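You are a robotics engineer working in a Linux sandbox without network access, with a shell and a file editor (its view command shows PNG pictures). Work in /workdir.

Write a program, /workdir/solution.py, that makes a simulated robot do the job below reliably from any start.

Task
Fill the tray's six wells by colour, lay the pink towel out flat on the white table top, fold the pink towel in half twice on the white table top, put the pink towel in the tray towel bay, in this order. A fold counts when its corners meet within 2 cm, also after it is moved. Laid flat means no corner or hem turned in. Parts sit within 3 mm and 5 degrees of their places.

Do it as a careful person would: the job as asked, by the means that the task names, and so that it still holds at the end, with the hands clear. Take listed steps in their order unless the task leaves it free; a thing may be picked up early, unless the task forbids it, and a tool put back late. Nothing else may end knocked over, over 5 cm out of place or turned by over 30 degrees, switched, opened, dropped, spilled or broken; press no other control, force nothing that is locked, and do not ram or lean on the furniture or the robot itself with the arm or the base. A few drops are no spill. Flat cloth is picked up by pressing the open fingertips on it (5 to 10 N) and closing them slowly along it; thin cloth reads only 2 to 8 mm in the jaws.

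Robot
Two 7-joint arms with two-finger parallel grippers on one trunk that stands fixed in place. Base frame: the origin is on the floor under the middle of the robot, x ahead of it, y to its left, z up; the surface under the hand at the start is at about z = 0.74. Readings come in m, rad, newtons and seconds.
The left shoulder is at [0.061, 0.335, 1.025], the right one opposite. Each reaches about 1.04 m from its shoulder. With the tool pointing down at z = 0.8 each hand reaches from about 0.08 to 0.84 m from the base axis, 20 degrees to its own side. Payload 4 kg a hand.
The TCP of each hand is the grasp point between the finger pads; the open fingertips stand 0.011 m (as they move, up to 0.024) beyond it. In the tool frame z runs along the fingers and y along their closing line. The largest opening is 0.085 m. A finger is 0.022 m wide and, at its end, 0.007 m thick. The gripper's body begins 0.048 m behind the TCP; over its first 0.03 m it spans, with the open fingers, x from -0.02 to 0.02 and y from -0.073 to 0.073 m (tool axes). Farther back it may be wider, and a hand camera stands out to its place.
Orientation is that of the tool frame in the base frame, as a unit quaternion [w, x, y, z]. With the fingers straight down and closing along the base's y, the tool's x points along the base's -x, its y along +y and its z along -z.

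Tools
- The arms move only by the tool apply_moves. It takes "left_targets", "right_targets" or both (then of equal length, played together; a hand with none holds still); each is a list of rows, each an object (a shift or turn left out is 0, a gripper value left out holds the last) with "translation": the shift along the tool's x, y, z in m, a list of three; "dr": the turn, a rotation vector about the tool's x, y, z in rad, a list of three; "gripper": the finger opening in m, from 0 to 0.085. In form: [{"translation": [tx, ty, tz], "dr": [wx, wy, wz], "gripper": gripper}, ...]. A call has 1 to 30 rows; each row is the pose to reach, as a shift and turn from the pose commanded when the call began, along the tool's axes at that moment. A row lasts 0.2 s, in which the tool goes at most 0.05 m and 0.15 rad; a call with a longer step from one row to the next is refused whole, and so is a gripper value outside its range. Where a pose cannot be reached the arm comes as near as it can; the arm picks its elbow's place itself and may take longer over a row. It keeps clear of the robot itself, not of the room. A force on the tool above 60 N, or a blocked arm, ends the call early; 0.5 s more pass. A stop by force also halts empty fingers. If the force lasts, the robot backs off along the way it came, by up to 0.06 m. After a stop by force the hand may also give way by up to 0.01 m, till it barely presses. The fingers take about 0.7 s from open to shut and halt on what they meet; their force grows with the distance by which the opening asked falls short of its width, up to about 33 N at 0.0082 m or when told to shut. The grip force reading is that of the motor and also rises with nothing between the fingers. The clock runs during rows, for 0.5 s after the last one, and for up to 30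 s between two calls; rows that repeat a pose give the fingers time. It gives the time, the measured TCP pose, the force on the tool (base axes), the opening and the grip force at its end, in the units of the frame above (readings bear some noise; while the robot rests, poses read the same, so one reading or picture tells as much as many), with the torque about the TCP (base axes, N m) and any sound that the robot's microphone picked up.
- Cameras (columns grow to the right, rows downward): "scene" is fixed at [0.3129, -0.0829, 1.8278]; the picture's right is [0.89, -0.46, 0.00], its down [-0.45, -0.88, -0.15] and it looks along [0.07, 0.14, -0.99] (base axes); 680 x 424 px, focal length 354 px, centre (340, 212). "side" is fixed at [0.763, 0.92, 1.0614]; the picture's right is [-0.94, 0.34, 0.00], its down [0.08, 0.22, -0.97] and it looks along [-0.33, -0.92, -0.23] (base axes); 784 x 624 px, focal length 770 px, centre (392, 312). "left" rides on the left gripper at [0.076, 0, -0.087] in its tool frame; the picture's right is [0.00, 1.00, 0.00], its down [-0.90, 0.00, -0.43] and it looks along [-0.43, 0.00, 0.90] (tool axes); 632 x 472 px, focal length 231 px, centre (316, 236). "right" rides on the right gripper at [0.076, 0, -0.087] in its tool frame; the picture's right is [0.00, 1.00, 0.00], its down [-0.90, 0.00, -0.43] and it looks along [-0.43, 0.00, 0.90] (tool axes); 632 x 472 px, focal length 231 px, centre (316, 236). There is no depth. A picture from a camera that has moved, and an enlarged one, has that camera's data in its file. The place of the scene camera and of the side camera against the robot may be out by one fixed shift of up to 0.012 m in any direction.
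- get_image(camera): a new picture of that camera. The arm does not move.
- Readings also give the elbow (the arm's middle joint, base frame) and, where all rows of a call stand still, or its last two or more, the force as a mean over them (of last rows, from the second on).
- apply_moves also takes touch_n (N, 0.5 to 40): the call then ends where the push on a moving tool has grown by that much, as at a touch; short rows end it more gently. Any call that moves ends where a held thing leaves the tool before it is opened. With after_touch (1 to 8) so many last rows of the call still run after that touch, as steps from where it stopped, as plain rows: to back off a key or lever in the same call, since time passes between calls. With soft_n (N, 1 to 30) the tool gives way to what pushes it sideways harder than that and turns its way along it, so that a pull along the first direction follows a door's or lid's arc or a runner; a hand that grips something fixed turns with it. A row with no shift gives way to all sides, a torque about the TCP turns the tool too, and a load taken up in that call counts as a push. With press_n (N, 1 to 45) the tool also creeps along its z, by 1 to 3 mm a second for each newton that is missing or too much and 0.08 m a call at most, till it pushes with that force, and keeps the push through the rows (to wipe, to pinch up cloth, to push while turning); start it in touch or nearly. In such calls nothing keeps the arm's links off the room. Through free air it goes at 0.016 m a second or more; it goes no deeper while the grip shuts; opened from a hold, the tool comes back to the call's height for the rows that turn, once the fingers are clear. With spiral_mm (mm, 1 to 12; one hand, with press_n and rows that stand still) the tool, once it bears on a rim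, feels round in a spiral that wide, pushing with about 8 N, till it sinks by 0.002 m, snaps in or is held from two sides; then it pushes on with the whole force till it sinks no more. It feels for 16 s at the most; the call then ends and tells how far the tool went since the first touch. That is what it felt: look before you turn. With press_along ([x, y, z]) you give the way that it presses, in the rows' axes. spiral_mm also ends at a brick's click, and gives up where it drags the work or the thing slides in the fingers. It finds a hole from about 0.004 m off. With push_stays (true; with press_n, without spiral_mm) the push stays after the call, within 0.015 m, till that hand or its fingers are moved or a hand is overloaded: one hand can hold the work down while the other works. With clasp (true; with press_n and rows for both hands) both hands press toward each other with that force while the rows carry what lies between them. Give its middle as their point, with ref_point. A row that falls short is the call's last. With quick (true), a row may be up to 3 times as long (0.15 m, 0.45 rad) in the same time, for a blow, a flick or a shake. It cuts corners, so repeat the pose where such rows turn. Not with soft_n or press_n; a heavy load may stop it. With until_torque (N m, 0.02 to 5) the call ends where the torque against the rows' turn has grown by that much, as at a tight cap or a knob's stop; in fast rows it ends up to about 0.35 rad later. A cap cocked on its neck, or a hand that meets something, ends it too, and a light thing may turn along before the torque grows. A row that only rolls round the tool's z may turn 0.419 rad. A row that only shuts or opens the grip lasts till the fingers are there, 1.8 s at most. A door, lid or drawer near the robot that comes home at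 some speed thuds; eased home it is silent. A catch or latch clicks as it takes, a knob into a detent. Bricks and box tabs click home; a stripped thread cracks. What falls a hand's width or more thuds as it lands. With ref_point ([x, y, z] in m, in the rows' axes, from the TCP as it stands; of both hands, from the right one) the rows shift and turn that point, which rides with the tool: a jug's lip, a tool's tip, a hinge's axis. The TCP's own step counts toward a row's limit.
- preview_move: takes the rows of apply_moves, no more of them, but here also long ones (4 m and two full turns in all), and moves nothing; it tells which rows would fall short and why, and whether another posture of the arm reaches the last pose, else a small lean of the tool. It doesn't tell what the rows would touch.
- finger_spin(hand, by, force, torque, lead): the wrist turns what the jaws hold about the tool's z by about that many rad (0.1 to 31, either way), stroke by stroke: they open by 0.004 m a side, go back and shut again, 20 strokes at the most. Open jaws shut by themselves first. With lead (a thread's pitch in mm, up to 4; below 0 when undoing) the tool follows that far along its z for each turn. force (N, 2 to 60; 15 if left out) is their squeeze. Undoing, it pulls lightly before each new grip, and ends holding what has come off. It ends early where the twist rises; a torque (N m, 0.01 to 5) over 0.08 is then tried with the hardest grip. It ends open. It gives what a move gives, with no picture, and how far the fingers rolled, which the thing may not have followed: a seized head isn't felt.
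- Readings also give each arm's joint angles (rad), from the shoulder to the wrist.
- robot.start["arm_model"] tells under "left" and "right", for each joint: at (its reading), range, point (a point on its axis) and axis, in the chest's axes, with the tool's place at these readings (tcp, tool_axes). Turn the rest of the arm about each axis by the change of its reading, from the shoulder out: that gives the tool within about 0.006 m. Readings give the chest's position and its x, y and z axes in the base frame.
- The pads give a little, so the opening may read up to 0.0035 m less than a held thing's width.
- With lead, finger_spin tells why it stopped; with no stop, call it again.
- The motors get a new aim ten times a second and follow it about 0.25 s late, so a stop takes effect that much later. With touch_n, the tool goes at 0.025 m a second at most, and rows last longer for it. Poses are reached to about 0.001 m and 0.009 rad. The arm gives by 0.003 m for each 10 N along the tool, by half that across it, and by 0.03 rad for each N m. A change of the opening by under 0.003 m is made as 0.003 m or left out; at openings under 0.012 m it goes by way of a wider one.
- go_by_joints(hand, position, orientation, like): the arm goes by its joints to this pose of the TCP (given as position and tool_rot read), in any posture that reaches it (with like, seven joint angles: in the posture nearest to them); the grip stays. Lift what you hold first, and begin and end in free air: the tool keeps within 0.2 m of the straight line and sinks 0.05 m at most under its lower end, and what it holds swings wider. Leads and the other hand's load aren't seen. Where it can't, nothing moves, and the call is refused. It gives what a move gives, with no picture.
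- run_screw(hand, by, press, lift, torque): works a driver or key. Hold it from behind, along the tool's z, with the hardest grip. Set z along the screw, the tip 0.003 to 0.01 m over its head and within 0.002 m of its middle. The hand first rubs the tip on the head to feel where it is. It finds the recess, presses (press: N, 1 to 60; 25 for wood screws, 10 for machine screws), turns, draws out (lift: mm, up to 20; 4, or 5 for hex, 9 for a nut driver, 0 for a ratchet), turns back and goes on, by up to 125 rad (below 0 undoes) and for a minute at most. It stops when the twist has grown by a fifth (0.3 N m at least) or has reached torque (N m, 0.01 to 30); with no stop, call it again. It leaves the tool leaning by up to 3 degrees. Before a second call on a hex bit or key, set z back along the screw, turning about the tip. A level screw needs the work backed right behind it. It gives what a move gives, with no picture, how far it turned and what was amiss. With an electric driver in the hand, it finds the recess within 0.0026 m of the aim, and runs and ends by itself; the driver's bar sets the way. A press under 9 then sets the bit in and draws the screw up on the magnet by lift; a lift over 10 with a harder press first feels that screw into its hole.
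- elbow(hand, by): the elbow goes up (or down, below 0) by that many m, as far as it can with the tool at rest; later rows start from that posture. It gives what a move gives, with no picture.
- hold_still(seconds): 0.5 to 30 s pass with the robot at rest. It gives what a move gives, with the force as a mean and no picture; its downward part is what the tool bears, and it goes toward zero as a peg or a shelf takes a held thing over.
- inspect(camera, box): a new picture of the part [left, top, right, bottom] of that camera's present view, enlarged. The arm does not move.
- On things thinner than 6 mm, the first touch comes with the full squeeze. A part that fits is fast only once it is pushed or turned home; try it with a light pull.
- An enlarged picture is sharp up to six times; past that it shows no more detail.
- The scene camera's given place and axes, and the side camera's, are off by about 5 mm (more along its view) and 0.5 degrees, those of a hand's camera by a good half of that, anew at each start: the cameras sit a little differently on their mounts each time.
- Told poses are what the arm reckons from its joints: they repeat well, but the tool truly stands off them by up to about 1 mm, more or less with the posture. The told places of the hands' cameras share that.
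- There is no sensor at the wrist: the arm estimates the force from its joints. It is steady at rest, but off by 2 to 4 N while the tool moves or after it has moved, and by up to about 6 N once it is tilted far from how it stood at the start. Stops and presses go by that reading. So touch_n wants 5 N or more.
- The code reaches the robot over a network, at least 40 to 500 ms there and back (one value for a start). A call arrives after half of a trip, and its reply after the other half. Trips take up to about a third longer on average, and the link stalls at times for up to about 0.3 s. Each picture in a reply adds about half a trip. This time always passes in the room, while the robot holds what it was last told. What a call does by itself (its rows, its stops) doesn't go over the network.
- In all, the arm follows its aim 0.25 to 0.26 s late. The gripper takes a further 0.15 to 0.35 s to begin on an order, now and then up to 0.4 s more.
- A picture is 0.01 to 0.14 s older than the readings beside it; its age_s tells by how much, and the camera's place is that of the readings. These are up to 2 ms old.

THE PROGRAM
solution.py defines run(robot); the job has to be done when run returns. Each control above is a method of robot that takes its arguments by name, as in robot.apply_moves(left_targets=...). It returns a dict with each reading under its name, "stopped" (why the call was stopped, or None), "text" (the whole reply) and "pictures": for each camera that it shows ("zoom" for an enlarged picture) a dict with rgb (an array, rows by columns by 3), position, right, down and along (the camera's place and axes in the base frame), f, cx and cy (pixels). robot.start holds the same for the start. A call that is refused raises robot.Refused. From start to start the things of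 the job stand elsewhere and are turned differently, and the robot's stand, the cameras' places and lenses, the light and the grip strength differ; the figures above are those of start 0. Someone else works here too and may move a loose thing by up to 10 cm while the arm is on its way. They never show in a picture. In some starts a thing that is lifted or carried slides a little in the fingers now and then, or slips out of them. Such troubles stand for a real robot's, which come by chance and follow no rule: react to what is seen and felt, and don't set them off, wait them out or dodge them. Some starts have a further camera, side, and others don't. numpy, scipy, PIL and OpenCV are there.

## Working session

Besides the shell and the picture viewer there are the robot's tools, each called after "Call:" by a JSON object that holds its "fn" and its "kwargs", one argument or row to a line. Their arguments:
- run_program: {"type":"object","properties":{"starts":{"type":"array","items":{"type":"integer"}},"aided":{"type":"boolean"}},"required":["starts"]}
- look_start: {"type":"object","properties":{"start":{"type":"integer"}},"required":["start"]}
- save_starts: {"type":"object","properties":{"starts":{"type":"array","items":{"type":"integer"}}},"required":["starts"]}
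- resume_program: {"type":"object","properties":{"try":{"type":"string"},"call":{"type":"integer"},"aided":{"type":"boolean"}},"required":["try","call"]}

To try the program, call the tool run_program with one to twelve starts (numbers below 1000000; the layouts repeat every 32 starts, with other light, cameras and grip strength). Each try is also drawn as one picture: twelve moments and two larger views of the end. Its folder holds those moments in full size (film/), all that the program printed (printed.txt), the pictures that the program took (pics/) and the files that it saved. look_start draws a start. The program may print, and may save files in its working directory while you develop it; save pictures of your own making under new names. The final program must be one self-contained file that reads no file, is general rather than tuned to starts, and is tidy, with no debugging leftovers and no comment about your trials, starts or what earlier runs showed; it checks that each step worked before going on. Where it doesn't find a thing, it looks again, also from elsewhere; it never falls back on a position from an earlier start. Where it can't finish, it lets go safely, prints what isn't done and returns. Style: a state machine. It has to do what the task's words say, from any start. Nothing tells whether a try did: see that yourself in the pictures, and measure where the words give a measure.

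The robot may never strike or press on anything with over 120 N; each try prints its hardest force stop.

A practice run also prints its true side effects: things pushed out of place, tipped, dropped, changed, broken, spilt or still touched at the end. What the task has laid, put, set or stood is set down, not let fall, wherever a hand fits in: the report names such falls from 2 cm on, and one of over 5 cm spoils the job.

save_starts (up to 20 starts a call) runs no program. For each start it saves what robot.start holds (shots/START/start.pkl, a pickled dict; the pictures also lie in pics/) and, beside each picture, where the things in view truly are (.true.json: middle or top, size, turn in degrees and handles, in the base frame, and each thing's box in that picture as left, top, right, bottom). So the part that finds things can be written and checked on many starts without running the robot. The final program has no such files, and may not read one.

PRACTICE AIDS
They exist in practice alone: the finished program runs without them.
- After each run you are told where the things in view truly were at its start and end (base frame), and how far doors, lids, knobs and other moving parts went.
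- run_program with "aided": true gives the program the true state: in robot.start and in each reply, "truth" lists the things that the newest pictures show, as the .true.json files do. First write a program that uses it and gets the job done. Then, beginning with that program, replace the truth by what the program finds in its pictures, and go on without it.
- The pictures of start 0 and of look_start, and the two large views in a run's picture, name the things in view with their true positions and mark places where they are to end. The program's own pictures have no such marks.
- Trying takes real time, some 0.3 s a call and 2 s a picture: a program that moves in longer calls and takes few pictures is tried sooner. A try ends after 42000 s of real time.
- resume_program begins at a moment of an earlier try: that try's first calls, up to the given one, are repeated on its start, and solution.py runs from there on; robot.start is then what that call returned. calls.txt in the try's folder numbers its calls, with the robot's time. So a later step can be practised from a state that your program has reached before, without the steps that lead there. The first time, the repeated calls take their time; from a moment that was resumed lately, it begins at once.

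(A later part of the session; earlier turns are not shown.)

Call:
{"fn": "run_program", "kwargs": {
  "starts": [1,2,3,4,5,6,7,8,9,10,11,12],
  "aided": true
}}

```text
start 1: the program ran to its end; ended at 192 s after 194 calls; force stops 0; side effects: facial pot is still touched; picture: runs/008_start1/film.png
truly, at the start (base frame, m): green mask cup middle [0.557, 0.434, 0.763], turned 33.0 degrees; orange scrub pot middle [0.748, 0.481, 0.765], turned 139.0 degrees; blue toner flask middle [0.663, 0.136, 0.783], turned 2.0 degrees; black charcoal tub middle [0.411, -0.031, 0.766], turned 137.0 degrees; red balm stick middle [0.607, 0.006, 0.771], turned 175.0 degrees; purple face roller middle [0.552, 0.197, 0.796], turned 123.0 degrees; pink towel middle [0.802, 0.269, 0.759], its own corners [[0.818, 0.274, 0.743], [0.916, 0.231, 0.748], [0.69, 0.198, 0.743], [0.779, 0.394, 0.744]], 37% lying open; white table top top [0.608, -0.206, 0.74], turned 90.0 degrees; tray towel bay top [0.39, 0.275, 0.745], turned 90.0 degrees; facial tray middle [0.39, 0.319, 0.752], turned -90.0 degrees; roller holder middle [0.648, 0.444, 0.753], turned -90.0 degrees
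truly, at the end (base frame, m): green mask cup middle [0.557, 0.434, 0.763], turned 33.0 degrees; orange scrub pot middle [0.415, 0.447, 0.804], turned 138.0 degrees; blue toner flask middle [0.36, 0.401, 0.788], turned -28.0 degrees; black charcoal tub middle [0.305, 0.416, 0.771], turned -163.0 degrees; red balm stick middle [0.342, 0.449, 0.776], turned -95.0 degrees; purple face roller middle [0.552, 0.197, 0.796], turned 123.0 degrees; pink towel middle [0.802, 0.269, 0.759], its own corners [[0.818, 0.274, 0.743], [0.916, 0.231, 0.748], [0.69, 0.198, 0.743], [0.779, 0.394, 0.744]], 37% lying open; white table top top [0.608, -0.206, 0.74], turned 90.0 degrees; tray towel bay top [0.39, 0.275, 0.745], turned 90.0 degrees; facial tray middle [0.39, 0.319, 0.752], turned -90.0 degrees; roller holder middle [0.648, 0.444, 0.753], turned -90.0 degrees; folded grey t-shirt middle [0.462, -0.74, 0.769], turned -89.0 degrees; folded grey t-shirt middle [0.479, -0.735, 0.749], turned -91.0 degrees
ies on the row's line, as far along as the tool got
[ 166.3] == insert orange
[ 167.1] held orange [-1.4596 -1.0887  0.209 ] share 0.403 tilt 0.9665 err [-13.3  -3.5  -0.2]
[ 167.1] tray [-0.2534 -0.1146  0.    ] share 0.9474 well [0.4023 0.4445 0.764 ]
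[ 169.8] short 18.8254 [-1.5, 0.3, 1.9] stopped in row 1 (left hand): the force on the tool changed by as much as was asked; the commanded pose now lies on the row's line, as far along as the tool got
[ 170.6] == insert orange
[ 171.4] held orange [-1.0753 -0.9968  0.3818] share 0.3824 tilt 0.6162 err [-12.6  -3.7   0.1]
[ 171.4] tray [0.0409 0.0509 0.    ] share 0.9175 well [0.4023 0.4446 0.764 ]
[ 174.0] short 18.7254 [-0.7, -0.5, 0.1] stopped in row 1 (left hand): the force on the tool changed by as much as was asked; the commanded pose now lies on the row's line, as far along as the tool got
[ 174.8] == insert orange
[ 175.6] held orange [-1.0404 -1.2141  0.0084] share 0.3824 tilt 0.7478 err [-12.2  -4.2  -0. ]
[ 175.6] tray [ 0.3279 -0.0006  0.    ] share 0.949 well [0.4026 0.4446 0.764 ]
[ 178.2] short 18.5161 [-1.3, -0.9, 2.6] stopped in row 1 (left hand): the force on the tool changed by as much as was asked; the commanded pose now lies on the row's line, as far along as the tool got
[ 179.0] == insert orange
[ 179.8] held orange [-1.5389 -1.0456 -0.2523] share 0.4058 tilt 1.0152 err [-13.5  -3.6  -0.9]
[ 179.8] tray [-0.5155  0.1829  0.    ] share 0.9381 well [0.4021 0.4448 0.764 ]
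[ 182.4] short 18.4161 [-0.7, 0.4, 0.8] stopped in row 1 (left hand): the force on the tool changed by as much as was asked; the commanded pose now lies on the row's line, as far along as the tool got
[ 183.3] == insert orange
[ 184.1] held orange [-0.5376 -1.1233  1.3382] share 0.3881 tilt 0.0368 err [-12.7  -3.5   0.9]
[ 184.1] tray [ 0.2468 -0.0782  0.    ] share 0.9293 well [0.4024 0.4447 0.764 ]
[ 186.7] short 18.2161 [-1.1, 0.8, -0.6] stopped in row 1 (left hand): the force on the tool changed by as much as was asked; the commanded pose now lies on the row's line, as far along as the tool got
[ 187.5] == insert orange
[ 188.3] held orange [-1.1748 -1.2537 -0.1675] share 0.3971 tilt 0.7264 err [-13.2  -4.1  -0.3]
[ 188.3] tray [0.1026 0.2139 0.    ] share 0.9485 well [0.4025 0.4449 0.764 ]
[ 190.9] short 18.3254 [-1.0, 0.9, 0.7] stopped in row 1 (left hand): the force on the tool changed by as much as was asked; the commanded pose now lies on the row's line, as far along as the tool got
given up in insert
calls 194

start 2: the program ran to its end; ended at 173 s after 103 calls; force stops 0; side effects: none; picture: runs/008_start2/film.png
truly, at the start (base frame, m): green mask cup middle [0.526, 0.431, 0.763], turned -87.0 degrees; orange scrub pot middle [0.551, 0.327, 0.765], turned 77.0 degrees; blue toner flask middle [0.341, 0.08, 0.783], turned 14.0 degrees; black charcoal tub middle [0.594, 0.09, 0.766], turned 93.0 degrees; red balm stick middle [0.507, 0.145, 0.771], turned 171.0 degrees; purple face roller middle [0.556, 0.195, 0.796], turned -64.0 degrees; pink towel middle [0.714, 0.217, 0.758], its own corners [[0.73, 0.227, 0.743], [0.829, 0.185, 0.749], [0.621, 0.145, 0.743], [0.685, 0.343, 0.743]], 37% lying open; white table top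 top [0.558, -0.206, 0.74], turned 90.0 degrees; tray towel bay top [0.34, 0.275, 0.745], turned 90.0 degrees; roller holder middle [0.598, 0.444, 0.753], turned -90.0 degrees; facial tray middle [0.34, 0.319, 0.752], turned -90.0 degrees
truly, at the end (base frame, m): green mask cup middle [0.526, 0.431, 0.763], turned -87.0 degrees; orange scrub pot middle [0.551, 0.327, 0.765], turned 77.0 degrees; blue toner flask middle [0.341, 0.08, 0.783], turned 14.0 degrees; black charcoal tub middle [0.255, 0.417, 0.771], turned -147.0 degrees; red balm stick middle [0.417, 0.361, 0.765], turned -73.0 degrees; purple face roller middle [0.556, 0.195, 0.796], turned -64.0 degrees; pink towel middle [0.714, 0.217, 0.758], its own corners [[0.73, 0.227, 0.743], [0.829, 0.185, 0.749], [0.621, 0.145, 0.743], [0.685, 0.343, 0.743]], 37% lying open; white table top top [0.558, -0.206, 0.74], turned 90.0 degrees; tray towel bay top [0.34, 0.275, 0.745], turned 90.0 degrees; facial tray middle [0.34, 0.319, 0.752], turned -90.0 degrees; roller holder middle [0.598, 0.444, 0.753], turned -90.0 degrees; folded grey t-shirt middle [0.412, -0.74, 0.769], turned -89.0 degrees; folded grey t-shirt middle [0.429, -0.735, 0.749], turned -91.0 degrees
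ed
approach: the red part is no longer where it was
[  85.1] == survey red
[  91.0] found {'green': 'err [1.3 3.6 0. ]', 'orange': 'err [1.9 2.9 0. ]', 'red': 'err [-129.    97.5    6. ] TILT 70', 'blue': 'err [0.  2.4 0. ]', 'purple': 'err [1.4 2.8 0.5]'}
[  91.0] == choose red
[  91.0] == approach red
approach: the red part is no longer where it was
[  95.8] == survey red
[ 101.7] found {'green': 'err [1.9 2.7 0. ]', 'orange': 'err [1.9 3.  0. ]', 'red': 'err [-129.5   98.3    6. ] TILT 70', 'blue': 'err [0.2 2.7 0. ]', 'purple': 'err [ 2.2 10.1  0.5]'}
[ 101.7] == choose red
[ 101.7] == approach red
approach: the red part is no longer where it was
[ 106.5] == survey red
[ 112.5] found {'green': 'err [1.2 2.8 0. ]', 'orange': 'err [1.9 2.8 0. ]', 'red': 'err [-129.8   98.1    6. ] TILT 70', 'blue': 'err [0.2 2.2 0. ]', 'purple': 'err [1.5 2.7 0.5]'}
[ 112.5] == choose red
[ 112.5] == approach red
approach: the red part is no longer where it was
[ 117.2] == survey red
[ 123.3] found {'green': 'err [2.4 2.8 0. ]', 'orange': 'err [2. 3. 0.]', 'red': 'err [-129.3   97.9    6. ] TILT 70', 'blue': 'err [0.4 2.6 0. ]', 'purple': 'err [2.6 3.4 0.5]'}
[ 123.3] == choose red
[ 123.3] == approach red
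approach: the red part is no longer where it was
[ 128.2] == survey red
[ 134.2] found {'green': 'err [0.9 3.2 0. ]', 'orange': 'err [1.9 3.2 0. ]', 'red': 'err [-129.3   98.     6. ] TILT 70', 'blue': 'err [0.2 2.6 0. ]', 'purple': 'err [2.2 4.  0.5]'}
[ 134.2] == choose red
[ 134.2] == approach red
approach: the red part is no longer where it was
[ 138.9] == survey red
[ 144.8] found {'green': 'err [2.2 2.7 0. ]', 'orange': 'err [2.5 2.9 0. ]', 'red': 'err [-134.8  104.7    6. ] TILT 70', 'blue': 'err [0.7 2.3 0. ]', 'purple': 'err [1.6 3.4 0.5]'}
[ 144.8] == choose red
[ 144.8] == approach red
approach: the red part is no longer where it was
[ 149.7] == survey red
[ 155.7] found {'green': 'err [-0.4  2.3  0. ]', 'orange': 'err [2.2 2.6 0. ]', 'red': 'err [-129.2   97.7    6. ] TILT 70', 'blue': 'err [0.6 2.  0. ]', 'purple': 'err [1.9 2.6 0.5]'}
[ 155.7] == choose red
[ 155.7] == approach red
approach: the red part is no longer where it was
[ 160.4] == survey red
[ 166.4] found {'green': 'err [1.8 1.9 0. ]', 'orange': 'err [2.1 2.2 0. ]', 'red': 'err [-134.8  103.6    6. ] TILT 70', 'blue': 'err [0.8 1.8 0. ]', 'purple': 'err [1.  3.7 0.5]'}
[ 166.4] == choose red
[ 166.4] == approach red
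approach: the red part is no longer where it was
given up in survey
calls 103

start 3: the program ran to its end; ended at 240 s after 219 calls; force stops 0; side effects: none; picture: runs/008_start3/film.png
truly, at the start (base frame, m): green mask cup middle [0.511, 0.274, 0.763], turned -94.0 degrees; orange scrub pot middle [0.58, 0.265, 0.765], turned -85.0 degrees; blue toner flask middle [0.761, 0.356, 0.783], turned 35.0 degrees; black charcoal tub middle [0.499, -0.05, 0.766], turned 168.0 degrees; red balm stick middle [0.525, 0.207, 0.771], turned -36.0 degrees; purple face roller middle [0.403, -0.033, 0.796], turned 44.0 degrees; pink towel middle [0.743, 0.14, 0.759], its own corners [[0.757, 0.147, 0.743], [0.849, 0.086, 0.748], [0.616, 0.049, 0.743], [0.734, 0.268, 0.744]], 36% lying open; white table top top [0.558, -0.306, 0.74], turned 90.0 degrees; tray towel bay top [0.34, 0.175, 0.745], turned 90.0 degrees; facial tray middle [0.34, 0.219, 0.752], turned -90.0 degrees; roller holder middle [0.598, 0.344, 0.753], turned -90.0 degrees
truly, at the end (base frame, m): green mask cup middle [0.511, 0.274, 0.763], turned -94.0 degrees; orange scrub pot middle [0.352, 0.343, 0.77], turned -69.0 degrees; blue toner flask middle [0.311, 0.301, 0.788], turned 5.0 degrees; black charcoal tub middle [0.256, 0.317, 0.771], turned -163.0 degrees; red balm stick middle [0.293, 0.349, 0.776], turned 8.0 degrees; purple face roller middle [0.403, -0.033, 0.796], turned 44.0 degrees; pink towel middle [0.743, 0.14, 0.759], its own corners [[0.757, 0.147, 0.743], [0.849, 0.086, 0.748], [0.616, 0.049, 0.743], [0.734, 0.268, 0.744]], 36% lying open; white table top top [0.558, -0.306, 0.74], turned 90.0 degrees; tray towel bay top [0.34, 0.175, 0.745],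 turned 90.0 degrees; roller holder middle [0.598, 0.344, 0.753], turned -90.0 degrees; facial tray middle [0.34, 0.219, 0.752], turned -90.0 degrees
4.2] == approach green
[ 157.1] sight green [0.4972 0.2762 0.74  ] 0.3273 err [-13.8   2.2   0. ]
[ 157.1] == grasp green
grasp: the green part's outline is not clear
[ 159.0] == let go green
[ 160.7] == survey green
[ 165.5] found {'green': 'err [-2.7  0.   0. ]', 'purple': 'err [1.2 1.6 0.5]'}
[ 165.5] == choose green
[ 165.5] == approach green
[ 168.4] sight green [0.4979 0.2761 0.74  ] 0.3364 err [-13.1   2.1   0. ]
[ 168.4] == grasp green
grasp: the green part's outline is not clear
[ 170.3] == let go green
[ 172.0] == survey green
[ 176.8] found {'green': 'err [-2.3 -0.1  0. ]', 'purple': 'err [1.2 1.9 0.5]'}
[ 176.8] == choose green
[ 176.8] == approach green
[ 179.7] sight green [0.4976 0.2765 0.74  ] 0.3364 err [-13.4   2.5   0. ]
[ 179.7] == grasp green
grasp: the green part's outline is not clear
[ 181.6] == let go green
[ 183.3] == survey green
[ 188.2] found {'green': 'err [-2.9  0.3  0. ]', 'purple': 'err [1.1 2.  0.5]'}
[ 188.2] == choose green
[ 188.2] == approach green
[ 191.1] sight green [0.498  0.2751 0.74  ] 0.3182 err [-13.    1.1   0. ]
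[ 191.1] == grasp green
grasp: the green part's outline is not clear
[ 193.1] == let go green
[ 194.7] == survey green
[ 199.6] found {'green': 'err [-2.9  0.2  0. ]', 'purple': 'err [1.5 2.  0.5]'}
[ 199.6] == choose green
[ 199.6] == approach green
[ 202.4] sight green [0.5002 0.2719 0.74  ] 0.3273 err [-10.8  -2.1   0. ]
[ 202.4] == grasp green
grasp: the green part's outline is not clear
[ 204.4] == let go green
[ 206.0] == survey green
[ 211.0] found {'green': 'err [-3.6  0.5  0. ]', 'purple': 'err [0.8 1.8 0.5]'}
[ 211.0] == choose green
[ 211.0] == approach green
[ 213.9] sight green [0.4981 0.2761 0.74  ] 0.3364 err [-12.9   2.1   0. ]
[ 213.9] == grasp green
grasp: the green part's outline is not clear
[ 215.9] == let go green
[ 217.6] == survey green
[ 222.4] found {'green': 'err [0.8 0.1 0. ]', 'purple': 'err [1.2 1.9 0.5]'}
[ 222.4] == choose green
[ 222.4] == approach green
[ 225.4] sight green [0.4969 0.2759 0.74  ] 0.3273 err [-14.1   1.9   0. ]
[ 225.4] == grasp green
grasp: the green part's outline is not clear
[ 227.3] == let go green
[ 229.0] == survey green
[ 233.8] found {'green': 'err [-3.3  0.2  0. ]', 'purple': 'err [0.9 2.  0.5]'}
[ 233.8] == choose green
[ 233.8] == approach green
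[ 236.8] sight green [0.498  0.2763 0.74  ] 0.3364 err [-13.    2.3   0. ]
[ 236.8] == grasp green
grasp: the green part's outline is not clear
[ 238.7] == let go green
given up in survey
calls 219

start 4: the program ran to its end; ended at 228 s after 179 calls; force stops 0; side effects: none; picture: runs/008_start4/film.png
truly, at the start (base frame, m): green mask cup middle [0.558, 0.133, 0.763], turned 152.0 degrees; orange scrub pot middle [0.569, 0.326, 0.765], turned -94.0 degrees; blue toner flask middle [0.492, 0.012, 0.783], turned -157.0 degrees; black charcoal tub middle [0.584, 0.264, 0.766], turned 23.0 degrees; red balm stick middle [0.368, -0.005, 0.771], turned 34.0 degrees; purple face roller middle [0.745, 0.424, 0.796], turned -105.0 degrees; pink towel middle [0.818, 0.198, 0.759], its own corners [[0.831, 0.202, 0.743], [0.936, 0.191, 0.744], [0.729, 0.123, 0.743], [0.797, 0.306, 0.749]], 37% lying open; white table top top [0.608, -0.256, 0.74], turned 90.0 degrees; tray towel bay top [0.39, 0.225, 0.745], turned 90.0 degrees; facial tray middle [0.39, 0.269, 0.752], turned -90.0 degrees; roller holder middle [0.648, 0.394, 0.753], turned -90.0 degrees
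truly, at the end (base frame, m): green mask cup middle [0.558, 0.133, 0.763], turned 152.0 degrees; orange scrub pot middle [0.403, 0.393, 0.77], turned -80.0 degrees; blue toner flask middle [0.361, 0.35, 0.788], turned -156.0 degrees; black charcoal tub middle [0.306, 0.366, 0.771], turned 82.0 degrees; red balm stick middle [0.342, 0.398, 0.776], turned 168.0 degrees; purple face roller middle [0.745, 0.424, 0.796], turned -105.0 degrees; pink towel middle [0.818, 0.198, 0.759], its own corners [[0.831, 0.202, 0.743], [0.936, 0.191, 0.744], [0.729, 0.123, 0.743], [0.797, 0.306, 0.749]], 37% lying open; white table top top [0.608, -0.256, 0.74], turned 90.0 degrees; tray towel bay top [0.39, 0.225, 0.745], turned 90.0 degrees; facial tray middle [0.39, 0.269, 0.752], turned -90.0 degrees; roller holder middle [0.648, 0.394, 0.753], turned -90.0 degrees; folded grey t-shirt middle [0.462, -0.79, 0.769], turned -89.0 degrees; folded grey t-shirt middle [0.479, -0.785, 0.749], turned -91.0 degrees
 far along as the tool got
[ 131.7] == release orange
[ 134.1] seated orange [ 0.      0.     -0.6844] 0.7727 0.5472 err [-1.5  0.6 -0. ]
[ 134.1] == choose orange
[ 134.1] == approach green
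approach: the green part's outline is not clear
[ 138.5] == survey green
[ 144.0] found {'green': 'err [-1.7  1.3  0. ]', 'purple': 'err [-0.5  1.2  0.5]'}
[ 144.0] == choose green
[ 144.0] == approach green
[ 147.1] sight green [0.5438 0.1381 0.74  ] 0.3545 err [-14.2   5.1   0. ]
[ 147.1] == grasp green
grasp: the green part's outline is not clear
[ 149.3] == let go green
[ 151.2] == survey green
[ 156.2] found {'green': 'err [-1.2  1.5  0. ]', 'purple': 'err [-0.7  1.5  0.5]'}
[ 156.2] == choose green
[ 156.2] == approach green
approach: the green part's outline is not clear
[ 159.5] == survey green
[ 165.0] found {'green': 'err [-1.3  1.6  0. ]', 'purple': 'err [-0.4  1.2  0.5]'}
[ 165.0] == choose green
[ 165.0] == approach green
[ 168.2] sight green [0.5445 0.1334 0.74  ] 0.3 err [-13.5   0.4   0. ]
[ 168.2] == grasp green
grasp: the green part's outline is not clear
[ 170.4] == let go green
[ 172.3] == survey green
[ 177.4] found {'green': 'err [-1.2  1.6  0. ]', 'purple': 'err [-0.5  1.   0.5]'}
[ 177.4] == choose green
[ 177.4] == approach green
approach: the green part's outline is not clear
[ 180.5] == survey green
[ 186.0] found {'green': 'err [-1.4  1.7  0. ]', 'purple': 'err [-0.6  1.2  0.5]'}
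[ 186.0] == choose green
[ 186.0] == approach green
approach: the green part's outline is not clear
[ 189.1] == survey green
[ 194.5] found {'green': 'err [-1.   1.3  0. ]', 'purple': 'err [-0.5  1.2  0.5]'}
[ 194.5] == choose green
[ 194.5] == approach green
approach: the green part's outline is not clear
[ 197.6] == survey green
[ 203.0] found {'green': 'err [-1.4  1.6  0. ]', 'purple': 'err [-0.8  1.2  0.5]'}
[ 203.0] == choose green
[ 203.0] == approach green
approach: the green part's outline is not clear
[ 206.1] == survey green
[ 211.6] found {'green': 'err [-1.2  1.3  0. ]', 'purple': 'err [-0.7  1.   0.5]'}
[ 211.6] == choose green
[ 211.6] == approach green
[ 214.7] sight green [0.5438 0.1379 0.74  ] 0.3364 err [-14.2   4.9   0. ]
[ 214.7] == grasp green
grasp: the green part's outline is not clear
[ 216.9] == let go green
[ 218.8] == survey green
[ 223.9] found {'green': 'err [-1.1  1.6  0. ]', 'purple': 'err [-0.4  1.4  0.5]'}
[ 223.9] == choose green
[ 223.9] == approach green
approach: the green part's outline is not clear
given up in survey
calls 179

start 5: the program ran to its end; ended at 218 s after 167 calls; force stops 0; side effects: none; picture: runs/008_start5/film.png
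truly, at the start (base frame, m): green mask cup middle [0.543, 0.45, 0.763], turned 83.0 degrees; orange scrub pot middle [0.578, 0.367, 0.765], turned -115.0 degrees; blue toner flask middle [0.578, 0.236, 0.783], turned 80.0 degrees; black charcoal tub middle [0.567, 0.003, 0.766], turned 43.0 degrees; red balm stick middle [0.704, 0.155, 0.771], turned -126.0 degrees; purple face roller middle [0.61, 0.452, 0.796], turned -130.0 degrees; pink towel middle [0.78, 0.25, 0.759], its own corners [[0.798, 0.26, 0.743], [0.884, 0.192, 0.748], [0.644, 0.157, 0.743], [0.786, 0.38, 0.743]], 38% lying open; white table top top [0.608, -0.206, 0.74], turned 90.0 degrees; tray towel bay top [0.39, 0.275, 0.745], turned 90.0 degrees; facial tray middle [0.39, 0.319, 0.752], turned -90.0 degrees; roller holder middle [0.648, 0.444, 0.753], turned -90.0 degrees
truly, at the end (base frame, m): green mask cup middle [0.543, 0.45, 0.763], turned 83.0 degrees; orange scrub pot middle [0.401, 0.443, 0.77], turned -145.0 degrees; blue toner flask middle [0.36, 0.402, 0.788], turned 66.0 degrees; black charcoal tub middle [0.306, 0.417, 0.771], turned 88.0 degrees; red balm stick middle [0.342, 0.449, 0.776], turned -5.0 degrees; purple face roller middle [0.61, 0.452, 0.796], turned -130.0 degrees; pink towel middle [0.78, 0.25, 0.759], its own corners [[0.798, 0.26, 0.743], [0.884, 0.191, 0.748], [0.644, 0.157, 0.743], [0.786, 0.38, 0.743]], 38% lying open; white table top top [0.608, -0.206, 0.74], turned 90.0 degrees; tray towel bay top [0.39, 0.275, 0.745], turned 90.0 degrees; roller holder middle [0.648, 0.444, 0.753], turned -90.0 degrees; facial tray middle [0.39, 0.319, 0.752], turned -90.0 degrees; folded grey t-shirt middle [0.462, -0.74, 0.769], turned -89.0 degrees; folded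 grey t-shirt middle [0.479, -0.735, 0.749], turned -91.0 degrees
] == insert orange
[ 123.6] held orange [ 0.9041 -0.2286  0.6356] share 0.9559 tilt 0.308 err [ 0.  -0.   0.9] TILT 1
[ 123.6] tray [ 0.0173 -0.0262  0.    ] share 1.0 well [0.4011 0.443  0.764 ]
[ 127.0] short 0.8602 [0.6, -0.6, 1.4] stopped in row 1 (left hand): the force on the tool changed by as much as was asked; the commanded pose now lies on the row's line, as far along as the tool got
[ 127.0] == release orange
[ 129.4] seated orange [ 0.      0.     -0.4556] 0.7 0.8438 err [0.1 0.  0. ]
[ 129.4] == choose orange
[ 129.4] == approach green
approach: the green part's outline is not clear
[ 132.4] == survey green
[ 138.8] found {'green': 'err [-2.5  0.1  0. ]', 'purple': 'err [-2.  -2.   0.5]'}
[ 138.8] == choose green
[ 138.8] == approach green
approach: the green part's outline is not clear
[ 141.9] == survey green
[ 148.2] found {'green': 'err [-2.  0.  0.]', 'purple': 'err [-2.1 -2.3  0.5]'}
[ 148.2] == choose green
[ 148.2] == approach green
approach: the green part's outline is not clear
[ 151.3] == survey green
[ 157.7] found {'green': 'err [-2.4  0.1  0. ]', 'purple': 'err [-2.2 -2.2  0.5]'}
[ 157.7] == choose green
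[ 157.7] == approach green
approach: the green part's outline is not clear
[ 160.8] == survey green
[ 167.2] found {'green': 'err [-2.   0.1  0. ]', 'purple': 'err [-2.2 -2.1  0.5]'}
[ 167.2] == choose green
[ 167.2] == approach green
approach: the green part's outline is not clear
[ 170.3] == survey green
[ 176.7] found {'green': 'err [-2.3  0.2  0. ]', 'purple': 'err [-1.9 -2.3  0.5]'}
[ 176.7] == choose green
[ 176.7] == approach green
approach: the green part's outline is not clear
[ 179.8] == survey green
[ 186.2] found {'green': 'err [-2.3  0.2  0. ]', 'purple': 'err [-2.  -2.   0.5]'}
[ 186.2] == choose green
[ 186.2] == approach green
approach: the green part's outline is not clear
[ 189.4] == survey green
[ 195.8] found {'green': 'err [-5.9  1.2  0. ]', 'purple': 'err [-2.3 -1.9  0.5]'}
[ 195.8] == choose green
[ 195.8] == approach green
approach: the green part's outline is not clear
[ 199.0] == survey green
[ 205.4] found {'green': 'err [-2.4  0.2  0. ]', 'purple': 'err [-1.8 -2.2  0.5]'}
[ 205.4] == choose green
[ 205.4] == approach green
approach: the green part's outline is not clear
[ 208.6] == survey green
[ 214.9] found {'green': 'err [-2.1  0.   0. ]', 'purple': 'err [-2.3 -2.2  0.5]'}
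[ 214.9] == choose green
[ 214.9] == approach green
approach: the green part's outline is not clear
given up in survey
calls 167

start 6: the program ran to its end; ended at 213 s after 186 calls; force stops 0; side effects: none; picture: runs/008_start6/film.png
truly, at the start (base frame, m): green mask cup middle [0.497, 0.355, 0.763], turned -88.0 degrees; orange scrub pot middle [0.496, 0.273, 0.765], turned -115.0 degrees; blue toner flask middle [0.565, 0.095, 0.783], turned -26.0 degrees; black charcoal tub middle [0.632, -0.067, 0.766], turned 56.0 degrees; red balm stick middle [0.593, 0.023, 0.771], turned 32.0 degrees; purple face roller middle [0.766, 0.399, 0.796], turned -25.0 degrees; pink towel middle [0.757, 0.215, 0.758], its own corners [[0.773, 0.225, 0.743], [0.871, 0.178, 0.744], [0.646, 0.14, 0.743], [0.733, 0.34, 0.744]], 37% lying open; white table top top [0.558, -0.256, 0.74], turned 90.0 degrees; tray towel bay top [0.34, 0.225, 0.745], turned 90.0 degrees; roller holder middle [0.598, 0.394, 0.753], turned -90.0 degrees; facial tray middle [0.34, 0.269, 0.752], turned -90.0 degrees
truly, at the end (base frame, m): green mask cup middle [0.497, 0.355, 0.763], turned -88.0 degrees; orange scrub pot middle [0.352, 0.393, 0.77], turned -84.0 degrees; blue toner flask middle [0.311, 0.35, 0.788], turned -26.0 degrees; black charcoal tub middle [0.256, 0.367, 0.771], turned 10.0 degrees; red balm stick middle [0.292, 0.399, 0.776], turned 123.0 degrees; purple face roller middle [0.766, 0.399, 0.796], turned -25.0 degrees; pink towel middle [0.757, 0.215, 0.758], its own corners [[0.773, 0.225, 0.743], [0.871, 0.178, 0.744], [0.646, 0.14, 0.743], [0.733, 0.34, 0.744]], 37% lying open; white table top top [0.558, -0.256, 0.74], turned 90.0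 degrees; tray towel bay top [0.34, 0.225, 0.745], turned 90.0 degrees; roller holder middle [0.598, 0.394, 0.753], turned -90.0 degrees; facial tray middle [0.34, 0.269, 0.752], turned -90.0 degrees; folded grey t-shirt middle [0.412, -0.79, 0.769], turned -89.0 degrees; folded grey t-shirt middle [0.429, -0.785, 0.749], turned -91.0 degrees
share 1.0 well [0.3503 0.3922 0.764 ]
[ 135.8] short 0.9898 [1.6, -1.6, 1.5] stopped in row 1 (left hand): the force on the tool changed by as much as was asked; the commanded pose now lies on the row's line, as far along as the tool got
[ 135.8] == release orange
[ 137.9] seated orange [ 0.      0.     -0.1018] 0.7091 0.6202 err [-1.7 -0.8  0. ]
[ 137.9] == choose orange
[ 137.9] == approach green
[ 140.8] sight green [0.4854 0.3568 0.74  ] 0.3 err [-11.6   1.8   0. ]
[ 140.8] == grasp green
grasp: the green part's outline is not clear
[ 142.6] == let go green
[ 144.2] == survey green
[ 149.1] found {'green': 'err [-2. -1.  0.]', 'purple': 'err [-1.  -0.8  0.5]'}
[ 149.1] == choose green
[ 149.1] == approach green
approach: the green part's outline is not clear
[ 151.9] == survey green
[ 156.8] found {'green': 'err [-2.1 -1.   0. ]', 'purple': 'err [-1.  -0.8  0.5]'}
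[ 156.8] == choose green
[ 156.8] == approach green
[ 159.6] sight green [0.4815 0.3553 0.74  ] 0.3364 err [-15.5   0.3   0. ]
[ 159.6] == grasp green
grasp: the green part's outline is not clear
[ 161.4] == let go green
[ 162.9] == survey green
[ 167.8] found {'green': 'err [-1.6 -1.   0. ]', 'purple': 'err [-0.8 -0.7  0.5]'}
[ 167.8] == choose green
[ 167.8] == approach green
approach: the green part's outline is not clear
[ 170.6] == survey green
[ 175.7] found {'green': 'err [-1.8 -1.1  0. ]', 'purple': 'err [-0.9 -0.5  0.5]'}
[ 175.7] == choose green
[ 175.7] == approach green
approach: the green part's outline is not clear
[ 178.6] == survey green
[ 183.6] found {'green': 'err [-1.7 -1.2  0. ]', 'purple': 'err [-0.8 -0.6  0.5]'}
[ 183.6] == choose green
[ 183.6] == approach green
[ 186.5] sight green [0.4813 0.3545 0.74  ] 0.3273 err [-15.7  -0.5   0. ]
[ 186.5] == grasp green
grasp: the green part's outline is not clear
[ 188.3] == let go green
[ 189.9] == survey green
[ 194.6] found {'green': 'err [-1.9 -1.1  0. ]', 'purple': 'err [-0.8 -0.4  0.5]'}
[ 194.6] == choose green
[ 194.6] == approach green
approach: the green part's outline is not clear
[ 197.4] == survey green
[ 202.2] found {'green': 'err [-1.9 -0.8  0. ]', 'purple': 'err [-1.  -0.7  0.5]'}
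[ 202.2] == choose green
[ 202.2] == approach green
approach: the green part's outline is not clear
[ 205.1] == survey green
[ 210.1] found {'green': 'err [-2.  -1.2  0. ]', 'purple': 'err [-1.1 -0.4  0.5]'}
[ 210.1] == choose green
[ 210.1] == approach green
approach: the green part's outline is not clear
given up in survey
calls 186

start 7: the program ran to its end; ended at 224 s after 201 calls; force stops 0; side effects: none; picture: runs/008_start7/film.png
truly, at the start (base frame, m): green mask cup middle [0.575, 0.258, 0.763], turned -115.0 degrees; orange scrub pot middle [0.594, 0.17, 0.765], turned -65.0 degrees; blue toner flask middle [0.631, -0.052, 0.783], turned 108.0 degrees; black charcoal tub middle [0.457, -0.136, 0.766], turned 30.0 degrees; red balm stick middle [0.545, 0.098, 0.771], turned 125.0 degrees; purple face roller middle [0.801, 0.312, 0.796], turned -161.0 degrees; pink towel middle [0.772, 0.115, 0.761], its own corners [[0.772, 0.142, 0.743], [0.883, 0.087, 0.746], [0.681, 0.032, 0.743], [0.745, 0.233, 0.753]], 29% lying open; white table top top [0.608, -0.306, 0.74], turned 90.0 degrees; tray towel bay top [0.39, 0.175, 0.745], turned 90.0 degrees; facial tray middle [0.39, 0.219, 0.752], turned -90.0 degrees; roller holder middle [0.648, 0.343, 0.753], turned -90.0 degrees
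truly, at the end (base frame, m): green mask cup middle [0.575, 0.258, 0.763], turned -115.0 degrees; orange scrub pot middle [0.402, 0.342, 0.77], turned -35.0 degrees; blue toner flask middle [0.36, 0.3, 0.788], turned 109.0 degrees; black charcoal tub middle [0.305, 0.317, 0.771], turned 75.0 degrees; red balm stick middle [0.342, 0.349, 0.776], turned -160.0 degrees; purple face roller middle [0.801, 0.312, 0.796], turned -161.0 degrees; pink towel middle [0.772, 0.115, 0.761], its own corners [[0.772, 0.142, 0.743], [0.883, 0.087, 0.746], [0.681, 0.032, 0.743], [0.745, 0.233, 0.753]], 29% lying open; white table top top [0.608, -0.306, 0.74], turned 90.0 degrees; tray towel bay top [0.39, 0.175, 0.745], turned 90.0 degrees; roller holder middle [0.648, 0.343, 0.753], turned -90.0 degrees; facial tray middle [0.39, 0.219, 0.752], turned -90.0 degrees
se green
[ 137.2] == approach green
approach: the green part's outline is not clear
[ 140.1] == survey green
[ 145.1] found {'green': 'err [-2.4 -2.   0. ]', 'purple': 'err [-1.8 -1.2  0.5]'}
[ 145.1] == choose green
[ 145.1] == approach green
[ 148.0] sight green [0.5609 0.2615 0.74  ] 0.3545 err [-14.1   3.5   0. ]
[ 148.0] == grasp green
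grasp: the green part's outline is not clear
[ 149.8] == let go green
[ 151.4] == survey green
[ 156.2] found {'green': 'err [-2.4 -1.8  0. ]', 'purple': 'err [-1.4 -0.9  0.5]'}
[ 156.2] == choose green
[ 156.2] == approach green
[ 159.1] sight green [0.561  0.2616 0.74  ] 0.3818 err [-14.    3.6   0. ]
[ 159.1] == grasp green
grasp: the green part's outline is not clear
[ 161.0] == let go green
[ 162.7] == survey green
[ 167.4] found {'green': 'err [-4.1  1.   0. ]', 'purple': 'err [-1.7 -1.1  0.5]'}
[ 167.4] == choose green
[ 167.4] == approach green
[ 170.4] sight green [0.5611 0.2608 0.74  ] 0.3455 err [-13.9   2.8   0. ]
[ 170.4] == grasp green
grasp: the green part's outline is not clear
[ 172.3] == let go green
[ 173.9] == survey green
[ 178.8] found {'green': 'err [-3.8  1.7  0. ]', 'purple': 'err [-2.1 -0.2  0.5]'}
[ 178.8] == choose green
[ 178.8] == approach green
[ 181.9] sight green [0.5612 0.261  0.74  ] 0.3636 err [-13.8   3.    0. ]
[ 181.9] == grasp green
grasp: the green part's outline is not clear
[ 183.9] == let go green
[ 185.5] == survey green
[ 190.3] found {'green': 'err [-2.3 -2.   0. ]', 'purple': 'err [-1.8 -0.9  0.5]'}
[ 190.3] == choose green
[ 190.3] == approach green
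approach: the green part's outline is not clear
[ 193.3] == survey green
[ 198.3] found {'green': 'err [-3.9  1.3  0. ]', 'purple': 'err [-1.9 -1.   0.5]'}
[ 198.3] == choose green
[ 198.3] == approach green
[ 201.2] sight green [0.5613 0.2609 0.74  ] 0.3455 err [-13.7   2.9   0. ]
[ 201.2] == grasp green
grasp: the green part's outline is not clear
[ 203.1] == let go green
[ 204.7] == survey green
[ 209.5] found {'green': 'err [-2.8 -0.1  0. ]', 'purple': 'err [-1.4 -1.1  0.5]'}
[ 209.5] == choose green
[ 209.5] == approach green
[ 212.4] sight green [0.5627 0.2572 0.74  ] 0.3 err [-12.3  -0.8   0. ]
[ 212.4] == grasp green
grasp: the green part's outline is not clear
[ 214.3] == let go green
[ 215.9] == survey green
[ 220.7] found {'green': 'err [-4.3  0.1  0. ]', 'purple': 'err [-1.5 -0.7  0.5]'}
[ 220.7] == choose green
[ 220.7] == approach green
approach: the green part's outline is not clear
given up in survey
calls 201

start 8: the program ran to its end; ended at 162 s after 115 calls; force stops 0; side effects: none; picture: runs/008_start8/film.png
truly, at the start (base frame, m): green mask cup middle [0.614, 0.389, 0.763], turned 172.0 degrees; orange scrub pot middle [0.619, 0.221, 0.765], turned 102.0 degrees; blue toner flask middle [0.459, -0.008, 0.783], turned 112.0 degrees; black charcoal tub middle [0.595, 0.311, 0.766], turned -44.0 degrees; red balm stick middle [0.642, 0.118, 0.771], turned -128.0 degrees; purple face roller middle [0.582, -0.029, 0.796], turned -175.0 degrees; pink towel middle [0.826, 0.206, 0.758], its own corners [[0.84, 0.214, 0.743], [0.938, 0.172, 0.746], [0.719, 0.104, 0.743], [0.79, 0.337, 0.743]], 37% lying open; white table top top [0.658, -0.256, 0.74], turned 90.0 degrees; tray towel bay top [0.44, 0.225, 0.745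], turned 90.0 degrees; facial tray middle [0.44, 0.269, 0.752], turned -90.0 degrees; roller holder middle [0.698, 0.394, 0.753], turned -90.0 degrees
truly, at the end (base frame, m): green mask cup middle [0.614, 0.389, 0.763], turned 172.0 degrees; orange scrub pot middle [0.619, 0.221, 0.765], turned 102.0 degrees; blue toner flask middle [0.459, -0.008, 0.783], turned 112.0 degrees; black charcoal tub middle [0.595, 0.311, 0.766], turned -44.0 degrees; red balm stick middle [0.642, 0.118, 0.771], turned -128.0 degrees; purple face roller middle [0.582, -0.029, 0.796], turned -175.0 degrees; pink towel middle [0.826, 0.206, 0.758], its own corners [[0.84, 0.214, 0.743], [0.938, 0.172, 0.746], [0.719, 0.104, 0.743], [0.79, 0.337, 0.743]], 37% lying open; white table top top [0.658, -0.256, 0.74], turned 90.0 degrees; tray towel bay top [0.44, 0.225, 0.745], turned 90.0 degrees; roller holder middle [0.698, 0.394, 0.753], turned -90.0 degrees; facial tray middle [0.44, 0.269, 0.752], turned -90.0 degrees; folded grey t-shirt middle [0.512, -0.79, 0.769], turned -89.0 degrees
[-0.  -0.9  0. ]', 'black': 'err [-322.3 -215.6    0. ]', 'red': 'err [ 0.6 -2.1  0. ]', 'blue': 'err [ 0.2 -2.   0. ]', 'purple': 'err [-0.3 -1.1  0.5]'}
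[  91.4] == choose black
[  91.4] == approach black
approach: the black part's outline is not clear
[  96.6] == survey black
[ 102.0] found {'green': 'err [-0.3 -3.   0. ]', 'orange': 'err [ 0.1 -0.9  0. ]', 'black': 'err [-322.3 -216.1    0. ]', 'red': 'err [ 0.8 -1.7  0. ]', 'blue': 'err [ 0.2 -2.1  0. ]', 'purple': 'err [-1.6  3.   0.5]'}
[ 102.0] == choose black
[ 102.0] == approach black
approach: the black part's outline is not clear
[ 107.3] == survey black
[ 112.8] found {'green': 'err [-0.8 -3.6  0. ]', 'orange': 'err [ 0.1 -1.2  0. ]', 'black': 'err [-322.  -215.8    0. ]', 'red': 'err [ 0.4 -2.2  0. ]', 'blue': 'err [ 0.2 -2.5  0. ]', 'purple': 'err [-3.5  7.9  0.5]'}
[ 112.8] == choose black
[ 112.8] == approach black
approach: the black part's outline is not clear
[ 117.9] == survey black
[ 123.3] found {'green': 'err [-0.4 -3.4  0. ]', 'orange': 'err [-0.2 -1.1  0. ]', 'black': 'err [-322.3 -216.1    0. ]', 'red': 'err [ 0.5 -1.8  0. ]', 'blue': 'err [-0.  -2.2  0. ]', 'purple': 'err [-0.4 -1.1  0.5]'}
[ 123.3] == choose black
[ 123.3] == approach black
approach: the black part's outline is not clear
[ 128.5] == survey black
[ 133.9] found {'green': 'err [-0.5 -3.3  0. ]', 'orange': 'err [ 0.1 -1.3  0. ]', 'black': 'err [-0.3 -1.8  0. ]', 'red': 'err [ 0.5 -1.9  0. ]', 'blue': 'err [ 0.3 -2.7  0. ]', 'purple': 'err [-0.1 -1.4  0.5]'}
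[ 133.9] == choose black
[ 133.9] == approach green
[ 138.0] sight green [0.6034 0.3821 0.74  ] 0.3545 err [-10.6  -6.9   0. ]
[ 138.0] == grasp green
grasp: the green part's outline is not clear
[ 140.3] == let go green
[ 142.2] == survey green
[ 148.4] found {'green': 'err [ 0.6 -1.3  0. ]', 'orange': 'err [ 0.2 -1.1  0. ]', 'black': 'err [-0.2 -1.6  0. ]', 'red': 'err [ 0.8 -1.8  0. ]', 'blue': 'err [ 0.4 -2.5  0. ]', 'purple': 'err [-0.  -1.3  0.5]'}
[ 148.4] == choose green
[ 148.4] == approach black
[ 152.4] sight black [0.5861 0.3111 0.74  ] 0.4 err [-8.9  0.1  0. ]
[ 152.4] == grasp black
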